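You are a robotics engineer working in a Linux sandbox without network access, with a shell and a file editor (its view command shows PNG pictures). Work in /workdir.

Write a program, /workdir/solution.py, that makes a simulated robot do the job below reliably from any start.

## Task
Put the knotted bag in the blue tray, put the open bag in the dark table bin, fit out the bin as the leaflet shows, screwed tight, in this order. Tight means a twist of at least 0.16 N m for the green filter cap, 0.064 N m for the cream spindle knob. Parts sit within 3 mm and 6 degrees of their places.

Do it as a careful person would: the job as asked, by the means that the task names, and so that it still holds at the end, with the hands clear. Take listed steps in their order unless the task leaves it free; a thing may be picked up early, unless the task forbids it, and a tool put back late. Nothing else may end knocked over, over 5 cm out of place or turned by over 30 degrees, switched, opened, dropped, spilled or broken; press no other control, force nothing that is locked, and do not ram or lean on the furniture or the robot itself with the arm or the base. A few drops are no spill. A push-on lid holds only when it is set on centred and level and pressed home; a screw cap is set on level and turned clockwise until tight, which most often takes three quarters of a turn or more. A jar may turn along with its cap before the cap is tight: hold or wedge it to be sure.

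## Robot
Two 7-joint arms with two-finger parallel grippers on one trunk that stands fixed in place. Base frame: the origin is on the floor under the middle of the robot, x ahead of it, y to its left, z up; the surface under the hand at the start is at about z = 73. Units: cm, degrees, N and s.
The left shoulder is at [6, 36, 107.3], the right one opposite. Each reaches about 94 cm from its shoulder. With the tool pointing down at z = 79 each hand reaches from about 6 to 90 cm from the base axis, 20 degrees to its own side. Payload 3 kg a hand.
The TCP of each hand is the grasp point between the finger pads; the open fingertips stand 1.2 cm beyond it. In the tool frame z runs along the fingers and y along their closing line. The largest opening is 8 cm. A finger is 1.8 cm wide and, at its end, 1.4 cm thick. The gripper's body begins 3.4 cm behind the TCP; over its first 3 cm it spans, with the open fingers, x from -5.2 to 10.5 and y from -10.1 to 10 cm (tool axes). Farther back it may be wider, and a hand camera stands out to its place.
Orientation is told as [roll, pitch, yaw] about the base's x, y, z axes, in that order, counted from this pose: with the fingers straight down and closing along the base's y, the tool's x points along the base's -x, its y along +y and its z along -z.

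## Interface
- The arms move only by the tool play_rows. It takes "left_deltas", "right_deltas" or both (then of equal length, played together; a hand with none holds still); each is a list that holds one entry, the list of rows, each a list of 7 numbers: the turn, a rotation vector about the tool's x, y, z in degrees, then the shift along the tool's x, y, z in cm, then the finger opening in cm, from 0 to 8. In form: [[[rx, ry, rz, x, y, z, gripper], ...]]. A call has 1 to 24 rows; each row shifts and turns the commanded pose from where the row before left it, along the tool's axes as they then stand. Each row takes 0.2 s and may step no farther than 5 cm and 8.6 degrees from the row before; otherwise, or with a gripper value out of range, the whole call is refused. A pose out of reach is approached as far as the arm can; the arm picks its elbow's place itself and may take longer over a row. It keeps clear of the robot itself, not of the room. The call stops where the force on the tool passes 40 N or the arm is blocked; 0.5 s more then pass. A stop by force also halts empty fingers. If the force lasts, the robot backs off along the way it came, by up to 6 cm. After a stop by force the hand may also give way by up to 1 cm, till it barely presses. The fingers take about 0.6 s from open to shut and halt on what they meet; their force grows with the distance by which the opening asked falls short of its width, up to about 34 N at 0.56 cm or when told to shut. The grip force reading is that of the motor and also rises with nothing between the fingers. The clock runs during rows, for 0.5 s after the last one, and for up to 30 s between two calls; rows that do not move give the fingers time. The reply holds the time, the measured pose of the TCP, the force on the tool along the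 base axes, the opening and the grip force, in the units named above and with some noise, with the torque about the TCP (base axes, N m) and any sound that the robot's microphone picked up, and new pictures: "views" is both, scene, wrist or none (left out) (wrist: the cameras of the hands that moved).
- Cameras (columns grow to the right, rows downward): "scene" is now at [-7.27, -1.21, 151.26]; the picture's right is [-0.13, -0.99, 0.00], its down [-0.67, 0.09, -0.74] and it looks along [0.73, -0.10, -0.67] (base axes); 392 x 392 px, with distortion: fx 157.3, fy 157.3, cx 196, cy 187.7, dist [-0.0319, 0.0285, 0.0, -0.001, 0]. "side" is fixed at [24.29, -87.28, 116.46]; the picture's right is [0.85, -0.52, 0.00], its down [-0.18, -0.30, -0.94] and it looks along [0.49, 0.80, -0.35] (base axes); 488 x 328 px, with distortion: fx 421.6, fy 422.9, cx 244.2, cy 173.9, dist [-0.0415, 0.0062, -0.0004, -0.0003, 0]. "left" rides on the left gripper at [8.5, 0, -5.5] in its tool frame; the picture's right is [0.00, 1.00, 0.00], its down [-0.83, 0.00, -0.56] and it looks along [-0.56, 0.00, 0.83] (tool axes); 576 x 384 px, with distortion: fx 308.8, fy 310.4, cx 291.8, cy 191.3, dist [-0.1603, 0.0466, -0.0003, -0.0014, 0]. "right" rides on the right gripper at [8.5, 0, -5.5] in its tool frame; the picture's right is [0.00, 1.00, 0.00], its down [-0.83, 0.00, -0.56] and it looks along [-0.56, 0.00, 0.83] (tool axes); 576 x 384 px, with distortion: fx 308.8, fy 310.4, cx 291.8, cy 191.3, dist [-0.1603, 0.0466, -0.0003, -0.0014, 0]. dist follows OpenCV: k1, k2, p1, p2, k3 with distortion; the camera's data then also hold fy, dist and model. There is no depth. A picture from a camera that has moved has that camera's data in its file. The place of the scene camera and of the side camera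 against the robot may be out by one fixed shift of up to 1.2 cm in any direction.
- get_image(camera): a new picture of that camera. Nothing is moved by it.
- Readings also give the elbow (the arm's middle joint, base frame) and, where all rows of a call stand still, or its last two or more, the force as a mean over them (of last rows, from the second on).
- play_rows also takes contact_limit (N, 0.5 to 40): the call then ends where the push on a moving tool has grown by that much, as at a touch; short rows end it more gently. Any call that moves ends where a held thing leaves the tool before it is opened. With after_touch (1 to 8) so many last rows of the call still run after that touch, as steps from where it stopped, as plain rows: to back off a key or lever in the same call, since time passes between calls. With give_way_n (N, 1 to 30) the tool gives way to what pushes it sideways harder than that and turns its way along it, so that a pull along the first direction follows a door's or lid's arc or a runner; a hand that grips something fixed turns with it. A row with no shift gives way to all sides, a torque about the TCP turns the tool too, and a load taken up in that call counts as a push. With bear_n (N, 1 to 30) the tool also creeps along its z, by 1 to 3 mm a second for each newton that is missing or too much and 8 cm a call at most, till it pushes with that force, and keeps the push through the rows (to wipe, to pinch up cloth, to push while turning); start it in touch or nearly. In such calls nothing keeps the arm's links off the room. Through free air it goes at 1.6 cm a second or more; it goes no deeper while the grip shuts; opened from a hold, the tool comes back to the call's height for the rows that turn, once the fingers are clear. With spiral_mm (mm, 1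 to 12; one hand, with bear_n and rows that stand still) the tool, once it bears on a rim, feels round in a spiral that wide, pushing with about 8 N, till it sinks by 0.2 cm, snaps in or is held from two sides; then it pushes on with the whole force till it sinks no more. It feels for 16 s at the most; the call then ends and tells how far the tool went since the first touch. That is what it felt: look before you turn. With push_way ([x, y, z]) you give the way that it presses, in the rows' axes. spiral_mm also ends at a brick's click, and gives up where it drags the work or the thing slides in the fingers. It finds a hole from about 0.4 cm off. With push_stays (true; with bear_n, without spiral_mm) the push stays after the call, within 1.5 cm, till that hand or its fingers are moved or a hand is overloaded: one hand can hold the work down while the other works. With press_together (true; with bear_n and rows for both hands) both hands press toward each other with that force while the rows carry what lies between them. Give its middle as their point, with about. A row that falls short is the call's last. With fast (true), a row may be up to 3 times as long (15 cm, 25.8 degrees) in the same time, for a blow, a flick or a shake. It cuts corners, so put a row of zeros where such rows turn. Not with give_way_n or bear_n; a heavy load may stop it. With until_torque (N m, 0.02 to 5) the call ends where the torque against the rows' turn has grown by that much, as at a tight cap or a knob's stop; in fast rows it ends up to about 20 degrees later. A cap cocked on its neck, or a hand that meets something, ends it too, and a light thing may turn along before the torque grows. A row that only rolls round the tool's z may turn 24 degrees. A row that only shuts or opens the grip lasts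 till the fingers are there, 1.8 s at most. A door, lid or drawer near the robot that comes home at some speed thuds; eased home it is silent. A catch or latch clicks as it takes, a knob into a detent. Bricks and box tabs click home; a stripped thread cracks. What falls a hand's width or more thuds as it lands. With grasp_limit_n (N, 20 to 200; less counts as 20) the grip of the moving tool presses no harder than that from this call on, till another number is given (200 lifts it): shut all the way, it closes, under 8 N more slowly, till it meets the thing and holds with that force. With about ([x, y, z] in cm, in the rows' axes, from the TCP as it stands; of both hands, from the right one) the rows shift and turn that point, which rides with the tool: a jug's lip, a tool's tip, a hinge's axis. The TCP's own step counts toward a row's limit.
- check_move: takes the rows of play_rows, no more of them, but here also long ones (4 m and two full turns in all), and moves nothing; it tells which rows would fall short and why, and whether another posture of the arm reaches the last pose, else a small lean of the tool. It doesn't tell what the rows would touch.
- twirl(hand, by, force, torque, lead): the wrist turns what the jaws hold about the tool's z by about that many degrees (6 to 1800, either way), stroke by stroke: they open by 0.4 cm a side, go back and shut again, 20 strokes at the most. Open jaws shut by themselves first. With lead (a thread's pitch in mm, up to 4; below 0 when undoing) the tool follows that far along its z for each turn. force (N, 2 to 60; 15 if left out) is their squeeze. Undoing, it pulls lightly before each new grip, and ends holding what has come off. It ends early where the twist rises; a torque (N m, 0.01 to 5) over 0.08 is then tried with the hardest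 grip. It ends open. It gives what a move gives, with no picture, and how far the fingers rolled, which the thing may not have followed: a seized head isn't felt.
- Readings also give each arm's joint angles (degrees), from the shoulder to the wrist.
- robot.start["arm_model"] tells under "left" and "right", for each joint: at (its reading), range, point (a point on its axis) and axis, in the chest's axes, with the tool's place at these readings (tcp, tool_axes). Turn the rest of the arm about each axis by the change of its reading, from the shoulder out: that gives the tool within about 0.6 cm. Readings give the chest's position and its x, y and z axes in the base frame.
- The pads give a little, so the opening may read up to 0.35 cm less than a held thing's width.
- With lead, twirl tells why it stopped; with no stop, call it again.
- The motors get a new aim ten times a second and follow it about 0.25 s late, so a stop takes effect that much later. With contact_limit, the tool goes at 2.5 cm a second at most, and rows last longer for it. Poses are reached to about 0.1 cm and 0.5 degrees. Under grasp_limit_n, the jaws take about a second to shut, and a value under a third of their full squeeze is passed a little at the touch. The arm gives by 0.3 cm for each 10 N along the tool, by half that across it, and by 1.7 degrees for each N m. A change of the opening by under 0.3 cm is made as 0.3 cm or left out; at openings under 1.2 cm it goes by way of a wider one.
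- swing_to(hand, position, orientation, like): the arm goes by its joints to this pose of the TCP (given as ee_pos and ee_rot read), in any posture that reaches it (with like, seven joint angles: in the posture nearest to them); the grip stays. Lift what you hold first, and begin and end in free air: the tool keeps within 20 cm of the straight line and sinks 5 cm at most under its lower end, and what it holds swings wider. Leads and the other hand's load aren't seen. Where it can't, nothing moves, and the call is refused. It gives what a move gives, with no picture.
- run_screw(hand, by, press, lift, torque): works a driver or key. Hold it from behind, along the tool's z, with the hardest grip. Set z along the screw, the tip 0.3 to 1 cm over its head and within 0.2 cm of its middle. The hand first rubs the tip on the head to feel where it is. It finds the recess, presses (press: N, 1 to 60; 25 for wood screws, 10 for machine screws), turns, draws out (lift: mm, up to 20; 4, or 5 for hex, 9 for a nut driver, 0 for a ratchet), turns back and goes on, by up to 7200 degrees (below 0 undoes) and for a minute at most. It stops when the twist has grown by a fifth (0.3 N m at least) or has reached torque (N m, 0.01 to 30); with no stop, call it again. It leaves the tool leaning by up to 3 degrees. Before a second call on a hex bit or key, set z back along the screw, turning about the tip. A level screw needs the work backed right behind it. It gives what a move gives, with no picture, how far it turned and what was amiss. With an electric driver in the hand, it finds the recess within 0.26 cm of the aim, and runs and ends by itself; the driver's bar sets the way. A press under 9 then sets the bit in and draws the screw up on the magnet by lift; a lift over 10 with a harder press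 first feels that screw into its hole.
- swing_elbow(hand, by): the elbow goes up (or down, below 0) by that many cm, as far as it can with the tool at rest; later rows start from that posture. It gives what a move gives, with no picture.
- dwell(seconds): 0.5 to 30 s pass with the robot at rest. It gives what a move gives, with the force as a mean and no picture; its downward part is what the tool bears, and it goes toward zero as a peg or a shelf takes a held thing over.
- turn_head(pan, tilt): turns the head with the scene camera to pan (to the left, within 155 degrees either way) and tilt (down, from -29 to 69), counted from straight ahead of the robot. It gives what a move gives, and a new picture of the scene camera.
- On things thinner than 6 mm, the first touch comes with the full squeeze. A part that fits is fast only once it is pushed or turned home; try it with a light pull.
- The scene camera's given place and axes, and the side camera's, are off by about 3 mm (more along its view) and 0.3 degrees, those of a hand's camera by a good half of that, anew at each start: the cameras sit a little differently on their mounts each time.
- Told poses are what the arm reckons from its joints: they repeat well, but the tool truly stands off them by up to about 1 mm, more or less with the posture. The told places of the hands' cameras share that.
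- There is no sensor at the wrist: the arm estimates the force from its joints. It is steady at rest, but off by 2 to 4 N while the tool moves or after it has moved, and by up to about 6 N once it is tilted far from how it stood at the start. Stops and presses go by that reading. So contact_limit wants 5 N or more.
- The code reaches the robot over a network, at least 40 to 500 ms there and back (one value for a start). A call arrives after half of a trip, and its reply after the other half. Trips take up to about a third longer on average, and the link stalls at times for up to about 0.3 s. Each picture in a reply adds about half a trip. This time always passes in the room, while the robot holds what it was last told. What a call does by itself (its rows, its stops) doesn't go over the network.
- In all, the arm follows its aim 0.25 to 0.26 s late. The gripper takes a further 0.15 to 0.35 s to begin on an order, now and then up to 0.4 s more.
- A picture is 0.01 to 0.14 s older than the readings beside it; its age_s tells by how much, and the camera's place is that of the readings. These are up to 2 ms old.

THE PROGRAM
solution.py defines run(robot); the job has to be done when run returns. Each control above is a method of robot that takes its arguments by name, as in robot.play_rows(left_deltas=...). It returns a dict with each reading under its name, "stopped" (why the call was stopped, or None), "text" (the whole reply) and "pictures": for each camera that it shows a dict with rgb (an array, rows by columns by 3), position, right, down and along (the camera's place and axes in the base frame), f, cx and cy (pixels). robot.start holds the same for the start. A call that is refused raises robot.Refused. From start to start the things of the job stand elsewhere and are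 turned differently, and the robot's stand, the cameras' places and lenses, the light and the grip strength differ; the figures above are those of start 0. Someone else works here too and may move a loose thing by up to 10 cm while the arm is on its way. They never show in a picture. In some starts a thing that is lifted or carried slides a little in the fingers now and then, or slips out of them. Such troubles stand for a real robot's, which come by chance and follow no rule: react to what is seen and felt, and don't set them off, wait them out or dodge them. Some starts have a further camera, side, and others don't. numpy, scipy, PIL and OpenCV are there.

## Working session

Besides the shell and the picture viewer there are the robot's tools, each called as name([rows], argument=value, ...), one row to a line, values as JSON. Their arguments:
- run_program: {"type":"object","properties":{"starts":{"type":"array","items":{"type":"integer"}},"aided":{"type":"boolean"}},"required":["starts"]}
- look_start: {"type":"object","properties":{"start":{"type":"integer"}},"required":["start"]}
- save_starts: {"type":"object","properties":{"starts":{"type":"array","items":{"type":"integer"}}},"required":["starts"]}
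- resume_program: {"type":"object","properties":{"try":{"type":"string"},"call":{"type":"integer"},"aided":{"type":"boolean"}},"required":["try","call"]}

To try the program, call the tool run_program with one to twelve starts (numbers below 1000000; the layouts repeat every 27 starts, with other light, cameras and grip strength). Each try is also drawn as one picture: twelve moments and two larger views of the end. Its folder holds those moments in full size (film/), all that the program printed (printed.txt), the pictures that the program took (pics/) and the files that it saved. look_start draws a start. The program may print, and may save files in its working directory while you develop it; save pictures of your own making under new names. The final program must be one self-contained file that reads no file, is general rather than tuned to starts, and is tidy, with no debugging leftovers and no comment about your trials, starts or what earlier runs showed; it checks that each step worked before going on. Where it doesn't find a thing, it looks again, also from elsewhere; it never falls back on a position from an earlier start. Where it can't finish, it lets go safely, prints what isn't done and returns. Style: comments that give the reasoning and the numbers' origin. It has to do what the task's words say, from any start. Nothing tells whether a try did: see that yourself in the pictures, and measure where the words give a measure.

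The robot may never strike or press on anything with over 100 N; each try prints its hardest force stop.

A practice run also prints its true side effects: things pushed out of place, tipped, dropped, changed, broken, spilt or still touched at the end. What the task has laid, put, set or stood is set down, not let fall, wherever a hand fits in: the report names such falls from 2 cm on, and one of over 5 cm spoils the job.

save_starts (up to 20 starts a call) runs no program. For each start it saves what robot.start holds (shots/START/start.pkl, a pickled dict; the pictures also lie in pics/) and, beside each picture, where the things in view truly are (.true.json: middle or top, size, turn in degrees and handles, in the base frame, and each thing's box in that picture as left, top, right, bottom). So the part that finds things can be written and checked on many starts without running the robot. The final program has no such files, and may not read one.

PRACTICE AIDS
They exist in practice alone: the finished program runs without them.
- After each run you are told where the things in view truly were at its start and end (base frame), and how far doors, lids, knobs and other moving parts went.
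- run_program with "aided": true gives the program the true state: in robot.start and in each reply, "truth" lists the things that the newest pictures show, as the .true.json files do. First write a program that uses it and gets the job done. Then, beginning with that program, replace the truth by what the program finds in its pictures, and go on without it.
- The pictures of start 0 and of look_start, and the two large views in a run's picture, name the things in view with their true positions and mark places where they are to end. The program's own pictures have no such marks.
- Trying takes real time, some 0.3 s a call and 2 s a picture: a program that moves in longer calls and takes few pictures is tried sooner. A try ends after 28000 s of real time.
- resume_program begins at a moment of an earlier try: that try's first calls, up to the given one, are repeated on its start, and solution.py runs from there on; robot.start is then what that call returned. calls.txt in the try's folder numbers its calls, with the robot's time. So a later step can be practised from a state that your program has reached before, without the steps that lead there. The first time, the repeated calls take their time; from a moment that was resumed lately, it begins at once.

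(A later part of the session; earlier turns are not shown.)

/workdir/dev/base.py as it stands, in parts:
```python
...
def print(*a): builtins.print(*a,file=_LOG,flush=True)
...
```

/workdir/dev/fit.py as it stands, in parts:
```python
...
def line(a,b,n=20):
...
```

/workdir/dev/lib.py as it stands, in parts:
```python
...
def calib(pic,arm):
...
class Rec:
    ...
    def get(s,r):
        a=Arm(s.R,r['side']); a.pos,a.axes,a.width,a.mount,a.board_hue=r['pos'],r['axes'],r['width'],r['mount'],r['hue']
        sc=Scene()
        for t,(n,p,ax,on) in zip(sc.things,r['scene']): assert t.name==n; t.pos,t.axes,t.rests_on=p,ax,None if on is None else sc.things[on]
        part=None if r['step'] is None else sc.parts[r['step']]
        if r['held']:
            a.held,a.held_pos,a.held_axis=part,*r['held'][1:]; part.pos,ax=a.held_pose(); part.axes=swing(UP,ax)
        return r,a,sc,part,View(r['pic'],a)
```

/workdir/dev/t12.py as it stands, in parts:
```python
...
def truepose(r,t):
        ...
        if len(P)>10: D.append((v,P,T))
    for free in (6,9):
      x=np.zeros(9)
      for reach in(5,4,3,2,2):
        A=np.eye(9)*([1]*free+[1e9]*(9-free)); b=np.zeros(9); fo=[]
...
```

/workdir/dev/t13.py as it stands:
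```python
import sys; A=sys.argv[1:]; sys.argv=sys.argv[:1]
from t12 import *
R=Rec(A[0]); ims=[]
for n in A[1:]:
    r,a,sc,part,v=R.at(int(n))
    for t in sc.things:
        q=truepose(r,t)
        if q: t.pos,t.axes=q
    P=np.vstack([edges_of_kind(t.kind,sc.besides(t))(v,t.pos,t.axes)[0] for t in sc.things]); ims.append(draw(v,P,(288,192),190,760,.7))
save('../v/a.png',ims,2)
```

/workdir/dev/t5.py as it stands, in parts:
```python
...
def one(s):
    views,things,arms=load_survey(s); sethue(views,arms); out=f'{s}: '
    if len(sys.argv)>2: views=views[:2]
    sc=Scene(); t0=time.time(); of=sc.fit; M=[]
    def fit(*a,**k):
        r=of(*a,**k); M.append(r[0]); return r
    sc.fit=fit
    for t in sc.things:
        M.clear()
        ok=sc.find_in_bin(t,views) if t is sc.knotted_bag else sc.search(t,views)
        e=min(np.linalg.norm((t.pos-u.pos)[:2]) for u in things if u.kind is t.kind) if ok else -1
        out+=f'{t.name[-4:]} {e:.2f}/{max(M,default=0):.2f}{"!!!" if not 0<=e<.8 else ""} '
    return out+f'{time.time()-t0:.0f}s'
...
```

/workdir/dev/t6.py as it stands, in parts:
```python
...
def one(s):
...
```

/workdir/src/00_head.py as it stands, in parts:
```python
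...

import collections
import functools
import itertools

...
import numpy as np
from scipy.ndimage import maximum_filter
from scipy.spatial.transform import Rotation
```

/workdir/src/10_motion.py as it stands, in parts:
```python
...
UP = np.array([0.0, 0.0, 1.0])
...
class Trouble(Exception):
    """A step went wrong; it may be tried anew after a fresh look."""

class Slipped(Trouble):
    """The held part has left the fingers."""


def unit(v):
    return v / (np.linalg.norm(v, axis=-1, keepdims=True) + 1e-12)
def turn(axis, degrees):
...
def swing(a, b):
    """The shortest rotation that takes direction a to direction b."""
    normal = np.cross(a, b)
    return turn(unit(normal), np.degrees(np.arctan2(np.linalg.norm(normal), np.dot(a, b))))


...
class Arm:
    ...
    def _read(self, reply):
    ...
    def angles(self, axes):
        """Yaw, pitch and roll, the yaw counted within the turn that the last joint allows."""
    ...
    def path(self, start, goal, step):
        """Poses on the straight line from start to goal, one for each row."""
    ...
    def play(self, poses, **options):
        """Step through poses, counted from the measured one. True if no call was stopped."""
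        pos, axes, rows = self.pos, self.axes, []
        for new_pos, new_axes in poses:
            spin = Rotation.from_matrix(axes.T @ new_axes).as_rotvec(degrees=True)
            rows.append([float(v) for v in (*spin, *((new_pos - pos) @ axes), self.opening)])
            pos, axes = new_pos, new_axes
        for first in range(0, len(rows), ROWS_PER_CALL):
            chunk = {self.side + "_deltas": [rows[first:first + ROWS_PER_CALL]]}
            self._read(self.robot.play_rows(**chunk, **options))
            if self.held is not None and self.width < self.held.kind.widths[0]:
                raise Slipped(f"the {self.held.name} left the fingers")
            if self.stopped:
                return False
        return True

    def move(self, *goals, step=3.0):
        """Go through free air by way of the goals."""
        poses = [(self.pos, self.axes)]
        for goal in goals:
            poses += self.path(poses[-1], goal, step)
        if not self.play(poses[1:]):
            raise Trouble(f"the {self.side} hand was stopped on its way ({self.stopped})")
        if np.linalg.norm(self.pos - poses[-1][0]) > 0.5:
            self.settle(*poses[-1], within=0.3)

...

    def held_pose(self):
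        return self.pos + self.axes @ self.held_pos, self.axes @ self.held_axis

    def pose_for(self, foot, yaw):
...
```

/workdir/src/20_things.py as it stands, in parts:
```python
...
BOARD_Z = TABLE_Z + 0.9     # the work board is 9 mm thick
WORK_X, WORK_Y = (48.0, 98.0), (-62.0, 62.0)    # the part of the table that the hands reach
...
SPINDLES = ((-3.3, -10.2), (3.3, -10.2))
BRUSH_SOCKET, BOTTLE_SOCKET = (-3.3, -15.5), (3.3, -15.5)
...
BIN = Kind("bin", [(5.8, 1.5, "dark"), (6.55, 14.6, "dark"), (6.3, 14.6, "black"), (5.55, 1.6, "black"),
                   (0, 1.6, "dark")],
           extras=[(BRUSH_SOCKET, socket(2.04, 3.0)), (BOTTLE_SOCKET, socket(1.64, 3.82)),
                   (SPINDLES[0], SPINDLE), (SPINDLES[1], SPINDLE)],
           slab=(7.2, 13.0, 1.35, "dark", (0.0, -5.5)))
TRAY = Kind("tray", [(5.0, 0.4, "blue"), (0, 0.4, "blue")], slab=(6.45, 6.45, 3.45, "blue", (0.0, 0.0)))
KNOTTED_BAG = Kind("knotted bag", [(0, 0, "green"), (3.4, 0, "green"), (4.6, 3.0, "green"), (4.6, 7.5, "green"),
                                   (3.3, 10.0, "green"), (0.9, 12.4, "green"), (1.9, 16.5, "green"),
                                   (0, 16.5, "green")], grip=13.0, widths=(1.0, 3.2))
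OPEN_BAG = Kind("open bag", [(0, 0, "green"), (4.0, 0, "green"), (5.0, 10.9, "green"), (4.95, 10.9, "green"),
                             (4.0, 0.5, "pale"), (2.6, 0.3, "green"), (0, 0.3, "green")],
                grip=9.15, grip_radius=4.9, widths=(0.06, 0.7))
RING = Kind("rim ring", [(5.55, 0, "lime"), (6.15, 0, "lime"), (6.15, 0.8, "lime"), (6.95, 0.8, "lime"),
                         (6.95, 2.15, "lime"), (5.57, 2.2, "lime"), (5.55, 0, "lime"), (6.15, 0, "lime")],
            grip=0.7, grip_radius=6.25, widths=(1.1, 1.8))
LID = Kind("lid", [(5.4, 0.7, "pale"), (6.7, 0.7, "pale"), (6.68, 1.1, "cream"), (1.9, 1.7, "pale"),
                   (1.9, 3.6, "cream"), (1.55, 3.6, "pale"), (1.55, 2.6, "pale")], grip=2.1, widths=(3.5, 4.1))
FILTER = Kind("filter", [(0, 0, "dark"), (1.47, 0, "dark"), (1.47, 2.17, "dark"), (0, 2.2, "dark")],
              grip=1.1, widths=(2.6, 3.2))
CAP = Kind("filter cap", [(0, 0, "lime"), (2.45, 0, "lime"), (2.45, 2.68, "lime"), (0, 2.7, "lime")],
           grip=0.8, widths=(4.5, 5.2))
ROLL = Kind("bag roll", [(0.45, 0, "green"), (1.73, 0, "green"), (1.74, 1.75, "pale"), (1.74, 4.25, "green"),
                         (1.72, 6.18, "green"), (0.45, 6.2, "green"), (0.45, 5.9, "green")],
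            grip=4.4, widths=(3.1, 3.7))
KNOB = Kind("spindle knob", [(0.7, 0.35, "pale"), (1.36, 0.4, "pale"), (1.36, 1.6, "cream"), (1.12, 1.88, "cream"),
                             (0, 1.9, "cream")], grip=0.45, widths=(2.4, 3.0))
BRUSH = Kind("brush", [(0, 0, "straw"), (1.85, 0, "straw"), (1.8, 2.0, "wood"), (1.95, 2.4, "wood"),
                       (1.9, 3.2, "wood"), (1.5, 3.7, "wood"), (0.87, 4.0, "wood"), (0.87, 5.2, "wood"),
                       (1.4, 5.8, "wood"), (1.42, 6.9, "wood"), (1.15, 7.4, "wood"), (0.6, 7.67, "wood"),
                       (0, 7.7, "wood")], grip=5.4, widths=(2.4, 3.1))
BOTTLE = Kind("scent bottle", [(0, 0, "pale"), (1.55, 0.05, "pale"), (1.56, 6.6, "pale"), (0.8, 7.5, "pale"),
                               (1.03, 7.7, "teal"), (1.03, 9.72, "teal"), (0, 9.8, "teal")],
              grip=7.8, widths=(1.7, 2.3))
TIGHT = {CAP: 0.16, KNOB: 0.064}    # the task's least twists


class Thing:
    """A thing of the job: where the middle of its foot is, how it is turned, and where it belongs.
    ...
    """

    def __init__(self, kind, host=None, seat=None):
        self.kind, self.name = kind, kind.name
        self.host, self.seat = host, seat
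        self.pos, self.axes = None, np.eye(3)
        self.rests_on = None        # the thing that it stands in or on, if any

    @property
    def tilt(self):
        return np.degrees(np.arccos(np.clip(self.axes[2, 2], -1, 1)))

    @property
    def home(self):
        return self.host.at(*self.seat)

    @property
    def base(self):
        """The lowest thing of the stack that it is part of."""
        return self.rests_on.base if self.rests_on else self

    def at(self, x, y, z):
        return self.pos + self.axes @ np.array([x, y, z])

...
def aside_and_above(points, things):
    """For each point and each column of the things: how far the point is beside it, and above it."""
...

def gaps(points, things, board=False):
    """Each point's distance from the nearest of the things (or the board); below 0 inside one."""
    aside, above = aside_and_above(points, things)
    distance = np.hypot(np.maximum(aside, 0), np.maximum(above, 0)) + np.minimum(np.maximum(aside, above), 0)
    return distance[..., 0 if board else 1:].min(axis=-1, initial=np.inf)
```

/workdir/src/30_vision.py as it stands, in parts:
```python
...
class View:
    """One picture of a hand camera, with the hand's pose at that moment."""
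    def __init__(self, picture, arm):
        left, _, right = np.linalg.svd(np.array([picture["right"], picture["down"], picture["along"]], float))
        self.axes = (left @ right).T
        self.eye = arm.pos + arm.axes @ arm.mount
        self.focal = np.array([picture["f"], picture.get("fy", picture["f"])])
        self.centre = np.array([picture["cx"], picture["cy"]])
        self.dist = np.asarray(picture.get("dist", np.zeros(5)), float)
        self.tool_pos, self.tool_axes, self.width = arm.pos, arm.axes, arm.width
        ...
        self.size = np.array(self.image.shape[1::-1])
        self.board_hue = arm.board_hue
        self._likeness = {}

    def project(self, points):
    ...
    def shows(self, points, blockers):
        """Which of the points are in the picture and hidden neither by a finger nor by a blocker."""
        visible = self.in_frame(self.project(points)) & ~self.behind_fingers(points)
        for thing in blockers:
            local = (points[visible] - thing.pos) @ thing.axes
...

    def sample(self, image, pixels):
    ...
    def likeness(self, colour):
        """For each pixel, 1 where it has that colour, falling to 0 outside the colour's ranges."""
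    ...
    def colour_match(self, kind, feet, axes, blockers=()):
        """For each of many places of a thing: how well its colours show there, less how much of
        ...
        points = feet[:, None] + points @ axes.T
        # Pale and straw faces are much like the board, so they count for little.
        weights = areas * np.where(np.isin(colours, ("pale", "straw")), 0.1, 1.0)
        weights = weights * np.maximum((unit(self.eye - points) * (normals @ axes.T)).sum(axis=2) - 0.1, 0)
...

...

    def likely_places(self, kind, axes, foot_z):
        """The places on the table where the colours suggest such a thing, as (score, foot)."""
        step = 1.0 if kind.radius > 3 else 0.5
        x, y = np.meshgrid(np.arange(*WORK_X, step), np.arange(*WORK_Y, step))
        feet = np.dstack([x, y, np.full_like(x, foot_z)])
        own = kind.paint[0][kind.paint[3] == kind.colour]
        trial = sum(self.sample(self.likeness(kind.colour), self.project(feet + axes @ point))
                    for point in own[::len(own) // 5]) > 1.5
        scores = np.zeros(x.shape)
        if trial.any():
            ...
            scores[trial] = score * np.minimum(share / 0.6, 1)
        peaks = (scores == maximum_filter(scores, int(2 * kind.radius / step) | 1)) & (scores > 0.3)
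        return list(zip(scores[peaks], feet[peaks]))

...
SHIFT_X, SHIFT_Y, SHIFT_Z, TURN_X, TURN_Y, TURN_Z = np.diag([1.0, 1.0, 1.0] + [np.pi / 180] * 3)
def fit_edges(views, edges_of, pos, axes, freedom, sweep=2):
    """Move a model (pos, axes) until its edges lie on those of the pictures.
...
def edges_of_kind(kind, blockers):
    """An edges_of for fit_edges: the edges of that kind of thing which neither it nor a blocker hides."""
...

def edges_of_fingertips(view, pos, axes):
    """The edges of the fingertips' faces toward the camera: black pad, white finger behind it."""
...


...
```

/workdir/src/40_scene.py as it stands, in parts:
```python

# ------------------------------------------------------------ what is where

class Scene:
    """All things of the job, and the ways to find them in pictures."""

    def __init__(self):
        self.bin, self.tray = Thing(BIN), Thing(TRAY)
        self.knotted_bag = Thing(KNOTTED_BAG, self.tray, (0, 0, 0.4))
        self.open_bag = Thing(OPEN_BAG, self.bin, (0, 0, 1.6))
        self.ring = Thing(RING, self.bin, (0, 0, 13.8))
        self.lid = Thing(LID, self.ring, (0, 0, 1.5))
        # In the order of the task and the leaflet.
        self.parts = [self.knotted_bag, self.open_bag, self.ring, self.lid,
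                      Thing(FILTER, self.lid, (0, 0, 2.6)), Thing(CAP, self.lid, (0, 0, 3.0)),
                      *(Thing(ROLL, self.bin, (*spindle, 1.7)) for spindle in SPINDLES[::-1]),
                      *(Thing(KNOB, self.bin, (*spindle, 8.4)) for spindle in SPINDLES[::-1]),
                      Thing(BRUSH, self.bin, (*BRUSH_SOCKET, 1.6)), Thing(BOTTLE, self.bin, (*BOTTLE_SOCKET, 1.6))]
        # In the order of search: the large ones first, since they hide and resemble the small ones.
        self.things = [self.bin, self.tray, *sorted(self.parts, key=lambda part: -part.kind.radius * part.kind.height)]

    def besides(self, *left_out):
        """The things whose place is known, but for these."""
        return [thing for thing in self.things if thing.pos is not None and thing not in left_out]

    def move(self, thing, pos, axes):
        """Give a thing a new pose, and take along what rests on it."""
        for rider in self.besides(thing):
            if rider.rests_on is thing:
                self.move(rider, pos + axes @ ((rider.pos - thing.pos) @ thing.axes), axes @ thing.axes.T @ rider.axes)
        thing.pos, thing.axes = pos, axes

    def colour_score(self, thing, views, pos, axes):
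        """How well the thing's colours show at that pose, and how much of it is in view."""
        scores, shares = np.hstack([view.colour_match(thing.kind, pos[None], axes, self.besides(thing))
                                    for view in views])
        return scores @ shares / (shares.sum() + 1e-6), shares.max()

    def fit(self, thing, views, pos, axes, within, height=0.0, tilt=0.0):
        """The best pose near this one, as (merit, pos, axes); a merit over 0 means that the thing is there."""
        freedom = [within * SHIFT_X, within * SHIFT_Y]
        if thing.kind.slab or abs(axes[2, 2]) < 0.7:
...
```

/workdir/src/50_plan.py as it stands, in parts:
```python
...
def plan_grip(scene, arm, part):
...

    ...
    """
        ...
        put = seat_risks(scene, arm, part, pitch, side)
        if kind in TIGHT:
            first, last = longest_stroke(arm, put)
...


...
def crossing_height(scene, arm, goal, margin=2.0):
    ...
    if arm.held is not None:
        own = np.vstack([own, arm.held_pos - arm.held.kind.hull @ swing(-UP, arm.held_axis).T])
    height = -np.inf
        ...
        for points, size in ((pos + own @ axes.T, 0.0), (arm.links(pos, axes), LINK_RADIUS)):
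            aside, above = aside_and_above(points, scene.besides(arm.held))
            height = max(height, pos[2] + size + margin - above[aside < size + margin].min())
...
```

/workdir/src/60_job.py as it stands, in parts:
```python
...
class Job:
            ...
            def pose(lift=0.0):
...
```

View /workdir/v/a.png

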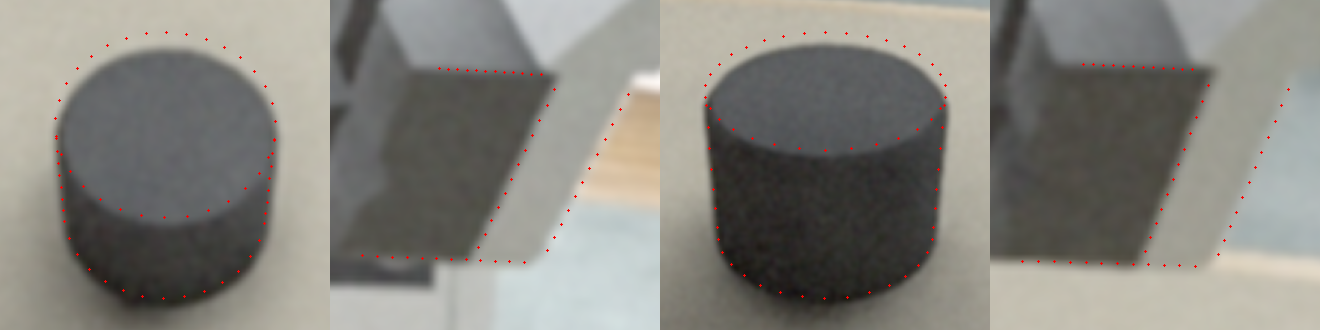

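```bash
cd /workdir/dev; python t13.py 015_start8 111 417
```

```text
(no output)
```

View /workdir/v/a.png

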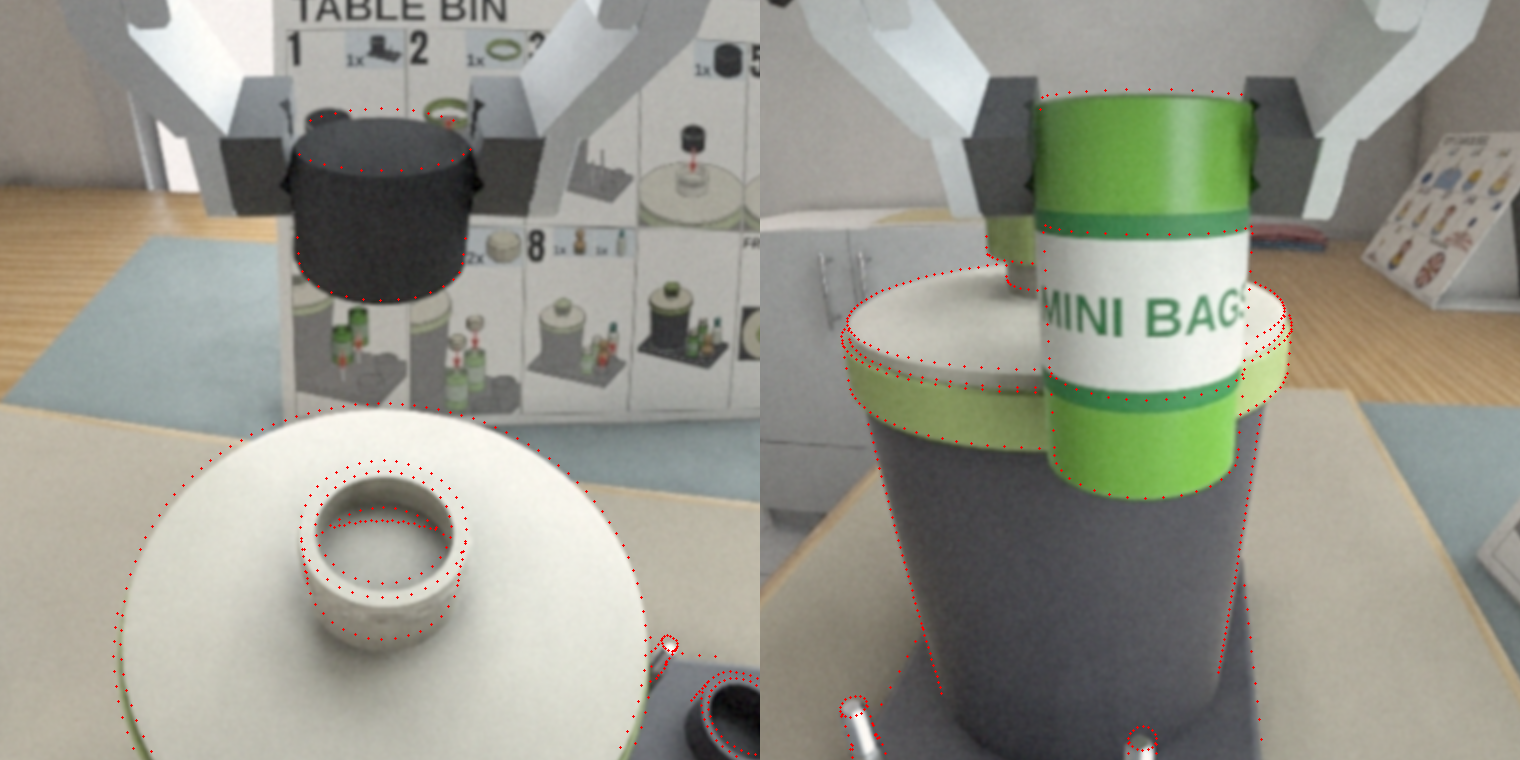

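```bash
cd /workdir/dev; python - <<'E'
s=open('t12.py').read()
s=s.replace("for free in (6,9):\n      x=np.zeros(9)","for free,k in ((6,0),(6,-.3),(9,-.3)):\n      x=np.zeros(9); x[:3]=k*np.array([.8,0,-.6]); a.mount=(D[0][0].eye-D[0][0].tool_pos)@D[0][0].tool_axes").replace("(5,4,3,2,2)","(7,6,5,4,3,2,2)")
open('t12.py','w').write(s)
E
python t12.py 015_start8 015_start12
```

```text
015_start8 left cal [-0.15  0.15  0.04] best [-0.1   0.15  0.06] [ 0.01  0.09 -0.14 -0.   -0.   -0.  ] 0.58
015_start8 left cal [-0.15  0.15  0.04] best [-0.14  0.15  0.04] [ 0.07  0.1  -0.11 -0.   -0.   -0.  ] 0.58
015_start8 left cal [-0.15  0.15  0.04] best [-0.23  0.14  0.12] [ 0.14  0.1  -0.14 -0.4  -0.56  0.03] 0.58
015_start8 right cal [ 0.17  0.16 -0.24] best [ 0.24  0.07 -0.3 ] [-0.17  0.26 -0.12 -0.    0.   -0.  ] 0.38
015_start8 right cal [ 0.17  0.16 -0.24] best [ 0.12  0.08 -0.26] [-0.17  0.29 -0.25 -0.    0.   -0.  ] 0.35
015_start8 right cal [ 0.17  0.16 -0.24] best [ 0.09  0.11 -0.22] [-0.16  0.22 -0.21 -0.33  0.1  -0.06] 0.33
015_start12 left cal [-0.07  0.06  0.03] best [-0.08  0.06 -0.02] [-0.16  0.28 -0.14  0.   -0.   -0.  ] 0.59
015_start12 left cal [-0.07  0.06  0.03] best [-0.12  0.05 -0.05] [-0.08  0.3  -0.11 -0.   -0.   -0.  ] 0.59
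015_start12 left cal [-0.07  0.06  0.03] best [-0.16  0.04 -0.01] [-0.06  0.32 -0.12 -0.11 -0.21 -0.1 ] 0.59
015_start12 right cal [-0.06  0.06 -0.3 ] best [-0.05  0.02 -0.26] [-0.12  0.2   0.08 -0.    0.   -0.  ] 0.54
015_start12 right cal [-0.06  0.06 -0.3 ] best [-0.11  0.01 -0.27] [-0.01  0.21  0.07 -0.    0.   -0.  ] 0.52
015_start12 right cal [-0.06  0.06 -0.3 ] best [-0.13  0.02 -0.24] [-0.02  0.2   0.07 -0.13 -0.12 -0.07] 0.52
```

```bash
cd /workdir/dev; cat > t14.py <<'E'
import sys; A=sys.argv[1:]; sys.argv=sys.argv[:1]
from t12 import *
R=Rec(A[0])
for r,a,sc,part,v in R:
    if r['side']!=A[1] or r['n'] not in eval(A[2]): continue
    q=calib(r['pic'],a); o=''
    for t in sc.things:
        if t.pos is None: t.pos=np.array([70,-20,0.])
        u=truepose(r,t)
        if u: t.pos,t.axes=u
    for t in (sc.bin,sc.lid):
        if truepose(r,t):
            m,p,ax=sc.fit(t,[v],t.pos,t.axes,.6,height=1.); o+=f' {t.name} {m:.1f} {p-t.pos}'
    print(r['n'],r['width'],a.angles(a.axes).round(),a.mount-CAMERA_MOUNT,round(q,2),o)
E
python t14.py 015_start8 right "[3,4,5,6,9,10,104,106,111,114,124,127,129,135,138,169,406,409,417,429,454,917]"
```

```text
5 8.0 [-0. 15. -0.] [ 0.17  0.16 -0.24] 0.93  bin -1.2 [-0.03 -0.26 -0.38] lid -1.3 [-0.31 -0.69 -0.12]
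6 8.0 [-0. 15. -0.] [ 0.17  0.16 -0.24] 0.91  bin 0.5 [-0.13 -0.09 -0.16] lid 0.7 [-0.28 -0.37 -0.03]
10 8.0 [0. 8. 0.] [ 0.18  0.16 -0.24] 0.9  bin 0.5 [-0.02  0.11 -0.41] lid 0.3 [-0.13 -0.35 -0.15]
104 8.0 [ 10. -15.  -0.] [ 0.18  0.14 -0.26] 0.88  bin 0.4 [-0.14 -0.48  0.02] lid -1.4 [0. 0. 0.]
106 5.8 [ 10. -15.   0.] [ 0.18  0.15 -0.26] 0.98  bin 0.5 [-0.07  0.01 -0.09] lid -1.4 [0. 0. 0.]
111 2.92 [ 10. -15.   0.] [ 0.17  0.14 -0.24] 0.99  bin 0.6 [-0.19 -0.09 -0.2 ] lid 0.4 [-0.13 -0.06 -0.13]
114 2.92 [ 10. -15.  -0.] [ 0.19  0.13 -0.25] 0.97  bin 0.6 [-0.13 -0.03 -0.11] lid 0.4 [-0.22 -0.08 -0.11]
124 7.96 [ 10. -15.   0.] [ 0.19  0.13 -0.25] 0.91  bin 0.7 [-0.16 -0.09 -0.22] lid 0.5 [-0.15  0.02 -0.11]
127 7.96 [-60.  -0.  -0.] [ 0.18  0.15 -0.26] 0.96  bin 0.3 [-0.1   0.03 -0.24] lid -1.4 [0. 0. 0.]
129 7.96 [-60.   0.   0.] [ 0.43  0.31 -0.39] 0.58  bin -1.4 [0. 0. 0.] lid -1.4 [0. 0. 0.]
135 4.84 [145.  -0.  -0.] [ 0.17  0.15 -0.22] 0.91  bin 0.6 [0.25 0.08 0.08] lid 0.5 [-0.01  0.02 -0.03]
138 4.84 [145.   0.   0.] [ 0.16  0.14 -0.23] 0.91  bin 0.6 [-0.06  0.06 -0.04] lid 0.6 [-0.06  0.01 -0.1 ]
169 5.84 [148.   0.  -0.] [ 0.16  0.15 -0.23] 0.94  bin 0.6 [-0.04  0.07 -0.12] lid 0.5 [-0.02 -0.05 -0.11]
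406 8.0 [147.  -0.  -0.] [ 0.17  0.15 -0.24] 0.84  bin 0.6 [ 0.04  0.07 -0.08] lid 0.6 [ 0.19 -0.09  0.08]
409 8.0 [ 80. -35.   0.] [ 0.17  0.16 -0.23] 0.86  bin 0.4 [ 0.11 -0.1  -0.13] lid 0.9 [0.36 0.22 0.01]
417 3.4 [ 95. -35.  -0.] [ 0.17  0.16 -0.23] 0.95  bin 0.6 [ 0.06 -0.07 -0.15] lid 0.7 [ 0.03 -0.01 -0.1 ]
429 8.0 [ 95. -35.   0.] [ 0.18  0.16 -0.23] 0.8  bin 0.3 [ 0.07 -0.04 -0.05] lid 0.4 [-0.1   0.43  0.02]
454 8.0 [ 75. -25.   0.] [ 0.17  0.17 -0.25] 0.86  bin 0.5 [ 0.08 -0.08 -0.12] lid 0.1 [ 0.1   0.37 -0.06]
917 7.96 [110. -25.   0.] [ 0.18  0.15 -0.24] 0.82  bin 0.8 [-0.03 -0.03 -0.13] lid 0.4 [-0.01 -0.34 -0.01]
```

```bash
cd /workdir
python - <<'E'
def sub(f,*pairs):
    s=open(f).read()
    for a,b in zip(pairs[::2],pairs[1::2]):
        assert s.count(a)==1,(f,a,s.count(a)); s=s.replace(a,b)
    open(f,'w').write(s)
open('dev/ed.py','w').write('''def sub(f,*pairs):
    f='/workdir/'+f; s=open(f).read()
    for a,b in zip(pairs[::2],pairs[1::2]):
        assert s.count(a)==1,(f,a,s.count(a)); s=s.replace(a,b)
    open(f,'w').write(s)
def between(f,a,b,new):
    f='/workdir/'+f; s=open(f).read(); assert s.count(a)==1,(a,s.count(a)); i=s.index(a); j=s.index(b,i) if b else len(s)
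    open(f,'w').write(s[:i]+new+s[j:])
''')
exec(open('dev/ed.py').read())
sub('src/00_head.py',"import collections\n","import collections\nimport copy\n")
sub('src/10_motion.py',
'''class Slipped(Trouble):
    """The held part has left the fingers."""


''','',
'''            self._read(self.robot.play_rows(**chunk, **options))
            if self.held is not None and self.width < self.held.kind.widths[0]:
                raise Slipped(f"the {self.held.name} left the fingers")
''','''            try:
                self._read(self.robot.play_rows(**chunk, **options))
            except self.robot.Refused as refusal:
                raise Trouble(f"a move was refused ({refusal})") from refusal
            if self.held and (self.width < self.held.kind.widths[0] or "left the tool" in (self.stopped or "")):
                lost, self.held = self.held, None
                raise Trouble(f"the {lost.name} left the fingers")
''',
'''        """Go through free air by way of the goals."""
        poses = [(self.pos, self.axes)]
        for goal in goals:
            poses += self.path(poses[-1], goal, step)
        if not self.play(poses[1:]):''','''        """Go through free air by way of the goals. The arm lags by a row, so it gets one at each corner."""
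        poses = [(self.pos, self.axes)]
        for goal in goals:
            poses += self.path(poses[-1], goal, step) + [goal]
        if not self.play(poses[1:-1]):''',
'''    def held_pose(self):
        return self.pos + self.axes @ self.held_pos, self.axes @ self.held_axis
''','''    @property
    def load(self):
        """The held part, where it is now."""
        return self.held.placed(self.pos + self.axes @ self.held_pos, swing(UP, self.axes @ self.held_axis))
''',
'''    normal = np.cross(a, b)
    return turn(unit(normal), np.degrees(np.arctan2(np.linalg.norm(normal), np.dot(a, b))))
''','''    normal = np.cross(a, b) + [0.0, 1e-9, 0.0]      # the small part settles the way where they are opposed
    size = np.linalg.norm(normal)
    return turn(normal / size, np.degrees(np.arctan2(size, np.dot(a, b))))
''')
sub('src/20_things.py',
'''TIGHT = {CAP: 0.16, KNOB: 0.064}    # the task's least twists
''','''
# length: degrees from the start of the thread to its end; lead: cm for each turn; twist: what the
# task calls tight. The lid turns along under its cap at about 0.018 N m for each N that presses
# it down, so 25 N hold it against well over twice that twist. The knob is squeezed lightly: then
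# the pads slip at about 0.4 N m, which spares its thread.
Thread = collections.namedtuple("Thread", "length lead twist press squeeze")
THREADS = {CAP: Thread(530.0, 0.3, 0.16, 25.0, 200), KNOB: Thread(2140.0, 0.1, 0.064, 7.0, 20)}
''',
'''        self.pos, self.axes = None, np.eye(3)
        self.rests_on = None        # the thing that it stands in or on, if any
''','''        self.pos, self.axes = None, np.eye(3)       # no place while it is in a hand or lost
        self.rests_on = None        # the thing that it stands in or on, if any
        self.turned = 0.0           # how far it has been screwed on

    def placed(self, pos, axes):
        """A double of the thing at another pose."""
        double = copy.copy(self)
        double.pos, double.axes = pos, axes
        return double

    @property
    def seated(self):
        return self.host is not None and self.rests_on is self.host

    @property
    def middle(self):
        return self.at(0, 0, self.kind.height / 2)
''',
'''    def at(self, x, y, z):''','''    def rides_on(self, thing):
        return self.rests_on is not None and (self.rests_on is thing or self.rests_on.rides_on(thing))

    def at(self, x, y, z):''',
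'''def gaps(points, things, board=False):''','''def floor_under(points, things, radius=0.0):
    """The height of the highest of the things, or else of the board, within radius of each point."""
    aside, above = aside_and_above(points, things)
    return points[..., 2] - np.where(aside < radius, above, np.inf).min(axis=-1)


def gaps(points, things, board=False):''')
sub('src/30_vision.py',
'''        self.board_hue = arm.board_hue
''','''        self.board_hue = arm.board_hue
        self.in_hand = []       # the held part, once it is known how it lies in the fingers
''',
"for thing in blockers:","for thing in (*blockers, *self.in_hand):",
'''        # Pale and straw faces are much like the board, so they count for little.
        weights = areas * np.where(np.isin(colours, ("pale", "straw")), 0.1, 1.0)''',
'''        # Pale and straw faces are much like the board, and a bag may cover the drum's black inside.
        weights = areas * np.where(np.isin(colours, ("pale", "straw", "black")), 0.1, 1.0)''',
'''    def likely_places(self, kind, axes, foot_z):
        """The places on the table where the colours suggest such a thing, as (score, foot)."""
        step = 1.0 if kind.radius > 3 else 0.5
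        x, y = np.meshgrid(np.arange(*WORK_X, step), np.arange(*WORK_Y, step))
        feet = np.dstack([x, y, np.full_like(x, foot_z)])
        own =''','''    def likely_places(self, kind, axes, feet):
        """Where on a grid of places for its foot the colours suggest such a thing, as (score, foot)."""
        own =''',
"scores = np.zeros(x.shape)","scores = np.zeros(trial.shape)",
"maximum_filter(scores, int(2 * kind.radius / step) | 1))","maximum_filter(scores, 7))",
'''def edges_of_fingertips(''','''def fit_load(arm, view):
    """How the held part lies in the fingers: its foot and axis in the tool's frame, and the share of
    its edges that were found. It can only slide along the pads and tip about the closing line."""
    load, (x, y, z) = arm.load, arm.axes.T
    freedom = [np.r_[0.8 * x, 0, 0, 0], np.r_[1.2 * z, 0, 0, 0],
               np.radians(10) * np.r_[np.cross(y, load.pos - arm.pos), y]]
    foot, axes, found = fit_edges([view], edges_of_kind(load.kind, ()), load.pos, load.axes, freedom, sweep=3)
    return (foot - arm.pos) @ arm.axes, axes[:, 2] @ arm.axes, found


def edges_of_fingertips(''')
open('src/40_scene.py','w').write('''

# ------------------------------------------------------------ what is where

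Fit = collections.namedtuple("Fit", "merit pos axes")


class Scene:
    """All things of the job, and the ways to find them in pictures."""

    def __init__(self):
        self.bin, self.tray = Thing(BIN), Thing(TRAY)
        self.knotted_bag = Thing(KNOTTED_BAG, self.tray, (0, 0, 0.4))
        self.open_bag = Thing(OPEN_BAG, self.bin, (0, 0, 1.6))
        self.ring = Thing(RING, self.bin, (0, 0, 13.8))
        self.lid = Thing(LID, self.ring, (0, 0, 1.5))
        # In the order of the task and the leaflet; of two alike, the far one comes first.
        self.parts = [self.knotted_bag, self.open_bag, self.ring, self.lid,
                      Thing(FILTER, self.lid, (0, 0, 2.6)), Thing(CAP, self.lid, (0, 0, 2.6)),
                      *(Thing(ROLL, self.bin, (*spindle, 1.6)) for spindle in SPINDLES[::-1]),
                      *(Thing(KNOB, self.bin, (*spindle, 8.03)) for spindle in SPINDLES[::-1]),
                      Thing(BRUSH, self.bin, (*BRUSH_SOCKET, 1.6)), Thing(BOTTLE, self.bin, (*BOTTLE_SOCKET, 1.6))]
        # In the order of search: the large ones first, since they hide and resemble the small ones.
        self.things = [self.bin, self.tray, *sorted(self.parts, key=lambda part: -part.kind.radius * part.kind.height)]

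    def besides(self, *left_out):
        """The things whose place is known, but for these."""
        return [thing for thing in self.things if thing.pos is not None and thing not in left_out]

    def others_if(self, thing, pos, axes):
        """The other things as they would stand with this one at that pose: what rests on it goes along."""
        spin = axes @ thing.axes.T
        return [other.placed(pos + spin @ (other.pos - thing.pos), spin @ other.axes) if other.rides_on(thing)
                else other for other in self.besides(thing)]

    def move(self, thing, pos, axes):
        """Give a thing a new pose. A stack moves as one."""
        if thing.seated and thing.kind not in (KNOTTED_BAG, OPEN_BAG):
            thing, pos, axes = thing.base, thing.base.pos + pos - thing.pos, thing.base.axes
        for other, moved in zip(self.besides(thing), self.others_if(thing, pos, axes)):
            other.pos, other.axes = moved.pos, moved.axes
        thing.pos, thing.axes = pos, axes

    def colour_score(self, thing, views, pos, axes):
        """How well the thing's colours show at that pose, and how much of it is in view."""
        others = self.others_if(thing, pos, axes)
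        scores, shares = np.hstack([view.colour_match(thing.kind, pos[None], axes, others) for view in views])
        # The less of it shows, the nearer the score is to an undecided one.
        return (scores @ shares + 0.05) / (shares.sum() + 0.1), shares.max()

    def fit(self, thing, views, pos, axes, within, height=0.0, tilt=0.0):
        """The best pose near this one. A merit over 0 speaks for the thing being there."""
        freedom = [within * SHIFT_X, within * SHIFT_Y]
        middle = axes[:, 2] * thing.kind.height / 2
        about_middle = [np.r_[np.cross(middle, spin[3:]), spin[3:]] for spin in (TURN_X, TURN_Y, TURN_Z)]
        if thing.kind.slab or abs(axes[2, 2]) < 0.7:
            freedom.append((6 if thing.kind.slab else 14) * within * about_middle[2])
        sweep = len(freedom)
        freedom += [height * SHIFT_Z] * (height > 0) + [tilt * spin for spin in about_middle[:2]] * (tilt > 0)
        edges_of = edges_of_kind(thing.kind, self.others_if(thing, pos, axes))
        pos, axes, found = fit_edges(views, edges_of, pos, axes, freedom, sweep)
        colour, _ = self.colour_score(thing, views, pos, axes)
        # Bags are creased, so few of their edges lie where the model has them.
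        found += 0.25 * (thing.kind in (KNOTTED_BAG, OPEN_BAG))
        return Fit(min(colour + found - 1.0, 2 * (colour - 0.45), 3 * (found - 0.35)), pos, axes)

    def guesses(self, thing, views, fallen):
        """Poses at which the colours suggest the thing, the likeliest first; standing, or at rest in any way."""
        kind = thing.kind
        yaws = {BIN: range(-60, 61, 15), TRAY: range(-45, 45, 15)}.get(kind, [0])
        rests = [(turn(UP, yaw), kind.height / 2) for yaw in yaws]
        if fallen and kind.height > 0.6 * kind.radius:
            rests += [(turn(UP, yaw) @ turn((0, 1, 0), 90), kind.radius)
                      for yaw in range(0, 180 if kind in (FILTER, ROLL) else 360, 20)]
        if fallen and kind in (RING, LID, CAP, KNOB):
            rests.append((turn((0, 1, 0), 180), kind.height / 2))
        step = 1.0 if kind.radius > 3 else 0.5
        floor = np.dstack(np.meshgrid(np.arange(*WORK_X, step), np.arange(*WORK_Y, step), [BOARD_Z]))
        others = [other for other in self.besides(thing) if not other.rides_on(thing)]
        if fallen:
            stack = [other for other in others if other.base is self.bin]
            others = [other for other in others if other not in stack]
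            wide = [other for other in stack if other.kind.radius > 3]
            floor[..., 2] = grey_opening(floor_under(floor, wide), 3)      # nothing comes to rest on a spindle
        found = [(score, foot, axes) for axes, height in rests for view in views for score, foot
                 in view.likely_places(kind, axes, floor + height * UP - axes[:, 2] * kind.height / 2)]
        scored = []
        for _, foot, axes in sorted(found, key=lambda guess: -guess[0]):
            middle = (foot + axes[:, 2] * kind.height / 2) * [1, 1, 0] + BOARD_Z * UP
            if (len(scored) < 40 and not any(axes is old[2] and np.linalg.norm(foot - old[1]) < 1.5 for old in scored)
                    and gaps(middle, others) > 0.5 * min(kind.radius, kind.height / 2)):
                scored.append((self.colour_score(thing, views, foot, axes)[0], foot, axes))
        return [(foot, axes) for score, foot, axes in sorted(scored, key=lambda guess: -guess[0]) if score > 0.3]

    def search(self, thing, views, to_beat=0.0):
        """Look all over the table for a thing that stands on it. False if it isn't seen."""
        fits = [self.fit(thing, views, *guess, 0.7 + 0.15 * thing.kind.radius)
                for guess in self.guesses(thing, views, fallen=False)[:3]]
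        best = max(fits, key=lambda fit: fit.merit, default=None)
        if best is None or best.merit <= to_beat:
            return False
        thing.rests_on = None
        self.move(thing, best.pos, best.axes)
        return True

    def follow(self, thing, views, within=1.0, **freedom):
        """Pin a thing down near where it was, or else where it plainly is now. False if it isn't seen."""
        fit = self.fit(thing, views, thing.pos, thing.axes, within, **freedom)
        if fit.merit < 0.2 and thing.rests_on is None and self.search(thing, views, max(fit.merit + 0.15, 0.1)):
            return True
        if fit.merit > -0.1:
            self.move(thing, fit.pos, fit.axes)
        return fit.merit > -0.1

    def find_in_seat(self, part, views):
        """See whether a part is in its seat."""
        bag = part.kind in (KNOTTED_BAG, OPEN_BAG)
        fit = self.fit(part, views, part.home, np.eye(3), 2.0 if bag else 0.5, height=0.5)
        if fit.merit < 0 or np.linalg.norm((fit.pos - part.home) * [1, 1, 0.6]) > (2.5 if bag else 0.5):
            return False
        part.pos, part.axes, part.rests_on = np.r_[fit.pos[:2], part.home[2]] if bag else part.home, np.eye(3), part.host
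        return True

    def find_in_bin(self, views):
        """See whether the knotted bag stands in the drum: its tuft shows over the rim."""
        bag, pos = self.knotted_bag, self.bin.at(0, 0, 1.6)
        tuft = pos + UP * (bag.kind.height - 1.0)
        green = [view.sample(view.likeness("green"), view.project(tuft[None, None])) > 0.5
                 for view in views if view.shows(tuft[None], ())]
        if green and np.mean(green) > 0.6:
            bag.pos, bag.axes, bag.rests_on = pos, np.eye(3), self.bin
            return True
        return False
''')
sub('src/50_plan.py',"if kind in TIGHT:","if kind in THREADS:",
"""        own = np.vstack([own, arm.held_pos - arm.held.kind.hull @ swing(-UP, arm.held_axis).T])""","""        own = np.vstack([own, arm.held_pos + arm.held.kind.hull @ swing(UP, arm.held_axis).T])""",
"scene.besides(arm.held))","scene.besides())")
sub('src/00_head.py',"import maximum_filter","import grey_opening, maximum_filter")
E
cd dev; sed -i 's/TIGHT/THREADS/' t6.py; python - <<'E'
exec(open('/workdir/dev/ed.py').read())
sub('dev/t5.py',"sc.find_in_bin(t,views)","sc.find_in_bin(views)")
sub('dev/lib.py',"""part.pos,ax=a.held_pose(); part.axes=swing(UP,ax)
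        return r,a,sc,part,View(r['pic'],a)""","""part.pos=None
        v=View(r['pic'],a); v.in_hand=[a.load] if a.held else []
        return r,a,sc,part,v""")
E
python t5.py "range(12)"
```

```text
0: bin 0.11/0.30 tray 0.10/0.49  bag 0.11/0.00  bag 0.26/0.41 lid 0.14/0.39 ring 0.11/0.62 ttle 0.14/0.66 rush 0.15/0.40 roll 0.13/0.65 roll 0.15/0.61  cap 0.19/0.91 lter 0.17/0.91 knob 0.70/0.38 knob 0.18/0.37 14s
1: bin 0.03/0.24 tray 0.07/0.71  bag 0.03/0.00  bag 0.05/0.34 lid 0.05/0.54 ring 0.17/0.68 ttle 0.07/0.65 rush 0.09/0.45 roll 0.12/0.67 roll 0.07/0.66  cap 0.06/0.87 lter 0.10/0.61 knob 0.12/0.49 knob 0.12/0.38 12s
2: bin 0.16/0.23 tray 0.15/0.63  bag 0.16/0.00  bag 0.14/0.28 lid 0.33/0.42 ring 0.30/0.65 ttle 0.14/0.63 rush 0.13/0.40 roll 0.14/0.56 roll 0.11/0.37  cap 0.15/0.82 lter 0.22/0.58 knob 0.18/0.51 knob 0.34/0.42 13s
3: bin 0.11/0.33 tray 0.07/0.63  bag 0.11/0.00  bag 0.09/0.39 lid 0.13/0.57 ring 0.11/0.17 ttle 0.09/0.61 rush 0.03/0.51 roll 0.14/0.78 roll 0.06/0.72  cap 0.11/0.90 lter 0.10/0.80 knob 0.10/0.73 knob 0.11/0.47 13s
4: bin 0.23/0.18 tray 0.08/0.65  bag 0.23/0.00  bag 0.11/0.38 lid 0.22/0.36 ring 0.23/0.27 ttle 0.16/0.59 rush 0.20/0.42 roll 0.27/0.82 roll 0.20/0.68  cap 0.24/0.87 lter 0.26/0.61 knob 0.24/0.39 knob 0.29/0.32 13s
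5: bin 0.23/0.27 tray 0.14/0.61  bag 0.23/0.00  bag 0.14/0.47 lid 0.20/0.50 ring 0.23/0.69 ttle 0.20/0.50 rush 0.20/0.47 roll 0.19/0.59 roll 0.30/0.59  cap 0.23/0.78 lter 0.28/0.81 knob 0.26/0.54 knob 0.34/0.32 14s
6: bin 0.15/0.25 tray 0.13/0.62  bag 0.15/0.00  bag 0.23/0.45 lid 0.22/0.46 ring 0.15/0.68 ttle 0.19/0.75 rush 0.20/0.41 roll 0.22/0.74 roll 0.18/0.72  cap 0.20/0.87 lter 0.25/0.47 knob 0.22/0.47 knob 0.16/0.46 14s
7: bin 0.11/0.27 tray 0.14/0.52  bag 0.11/0.00  bag 0.09/0.29 lid 0.06/0.49 ring 0.06/0.64 ttle 0.09/0.63 rush 0.04/0.45 roll 0.10/0.62 roll 0.10/0.62  cap 0.04/0.90 lter 0.12/0.60 knob 0.09/0.58 knob 0.07/0.38 13s
8: bin 0.11/0.26 tray 0.16/0.53  bag 0.11/0.00  bag 0.08/0.35 lid 0.10/0.51 ring 0.14/0.69 ttle 0.22/0.58 rush 0.09/0.56 roll 0.11/0.69 roll 0.25/0.63  cap 0.13/0.83 lter 0.20/0.64 knob 0.18/0.66 knob 0.18/0.55 14s
9: bin 0.16/0.28 tray 0.25/0.64  bag 0.16/0.00  bag 0.30/0.50 lid 0.24/0.50 ring 0.14/0.30 ttle 0.15/0.56 rush 0.14/0.46 roll 0.13/0.71 roll 0.14/0.63  cap 0.10/0.83 lter 0.15/0.81 knob 0.13/0.45 knob 0.12/0.37 14s
10: bin 0.24/0.29 tray 0.18/0.74  bag 0.24/0.00  bag 0.25/0.49 lid 0.26/0.54 ring 0.26/0.70 ttle 0.19/0.69 rush 0.17/0.53 roll 0.21/0.64 roll 0.23/0.59  cap 0.18/0.85 lter 0.21/0.83 knob 0.22/0.47 knob 0.19/0.36 13s
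11: bin 0.21/0.19 tray 0.08/0.55  bag 0.21/0.00  bag 0.28/0.48 lid 0.26/0.47 ring 0.28/0.55 ttle 0.10/0.50 rush 0.10/0.28 roll 0.04/0.55 roll 0.07/0.50  cap 0.09/0.75 lter 0.19/0.65 knob 0.12/0.56 knob 0.03/0.48 14s
```

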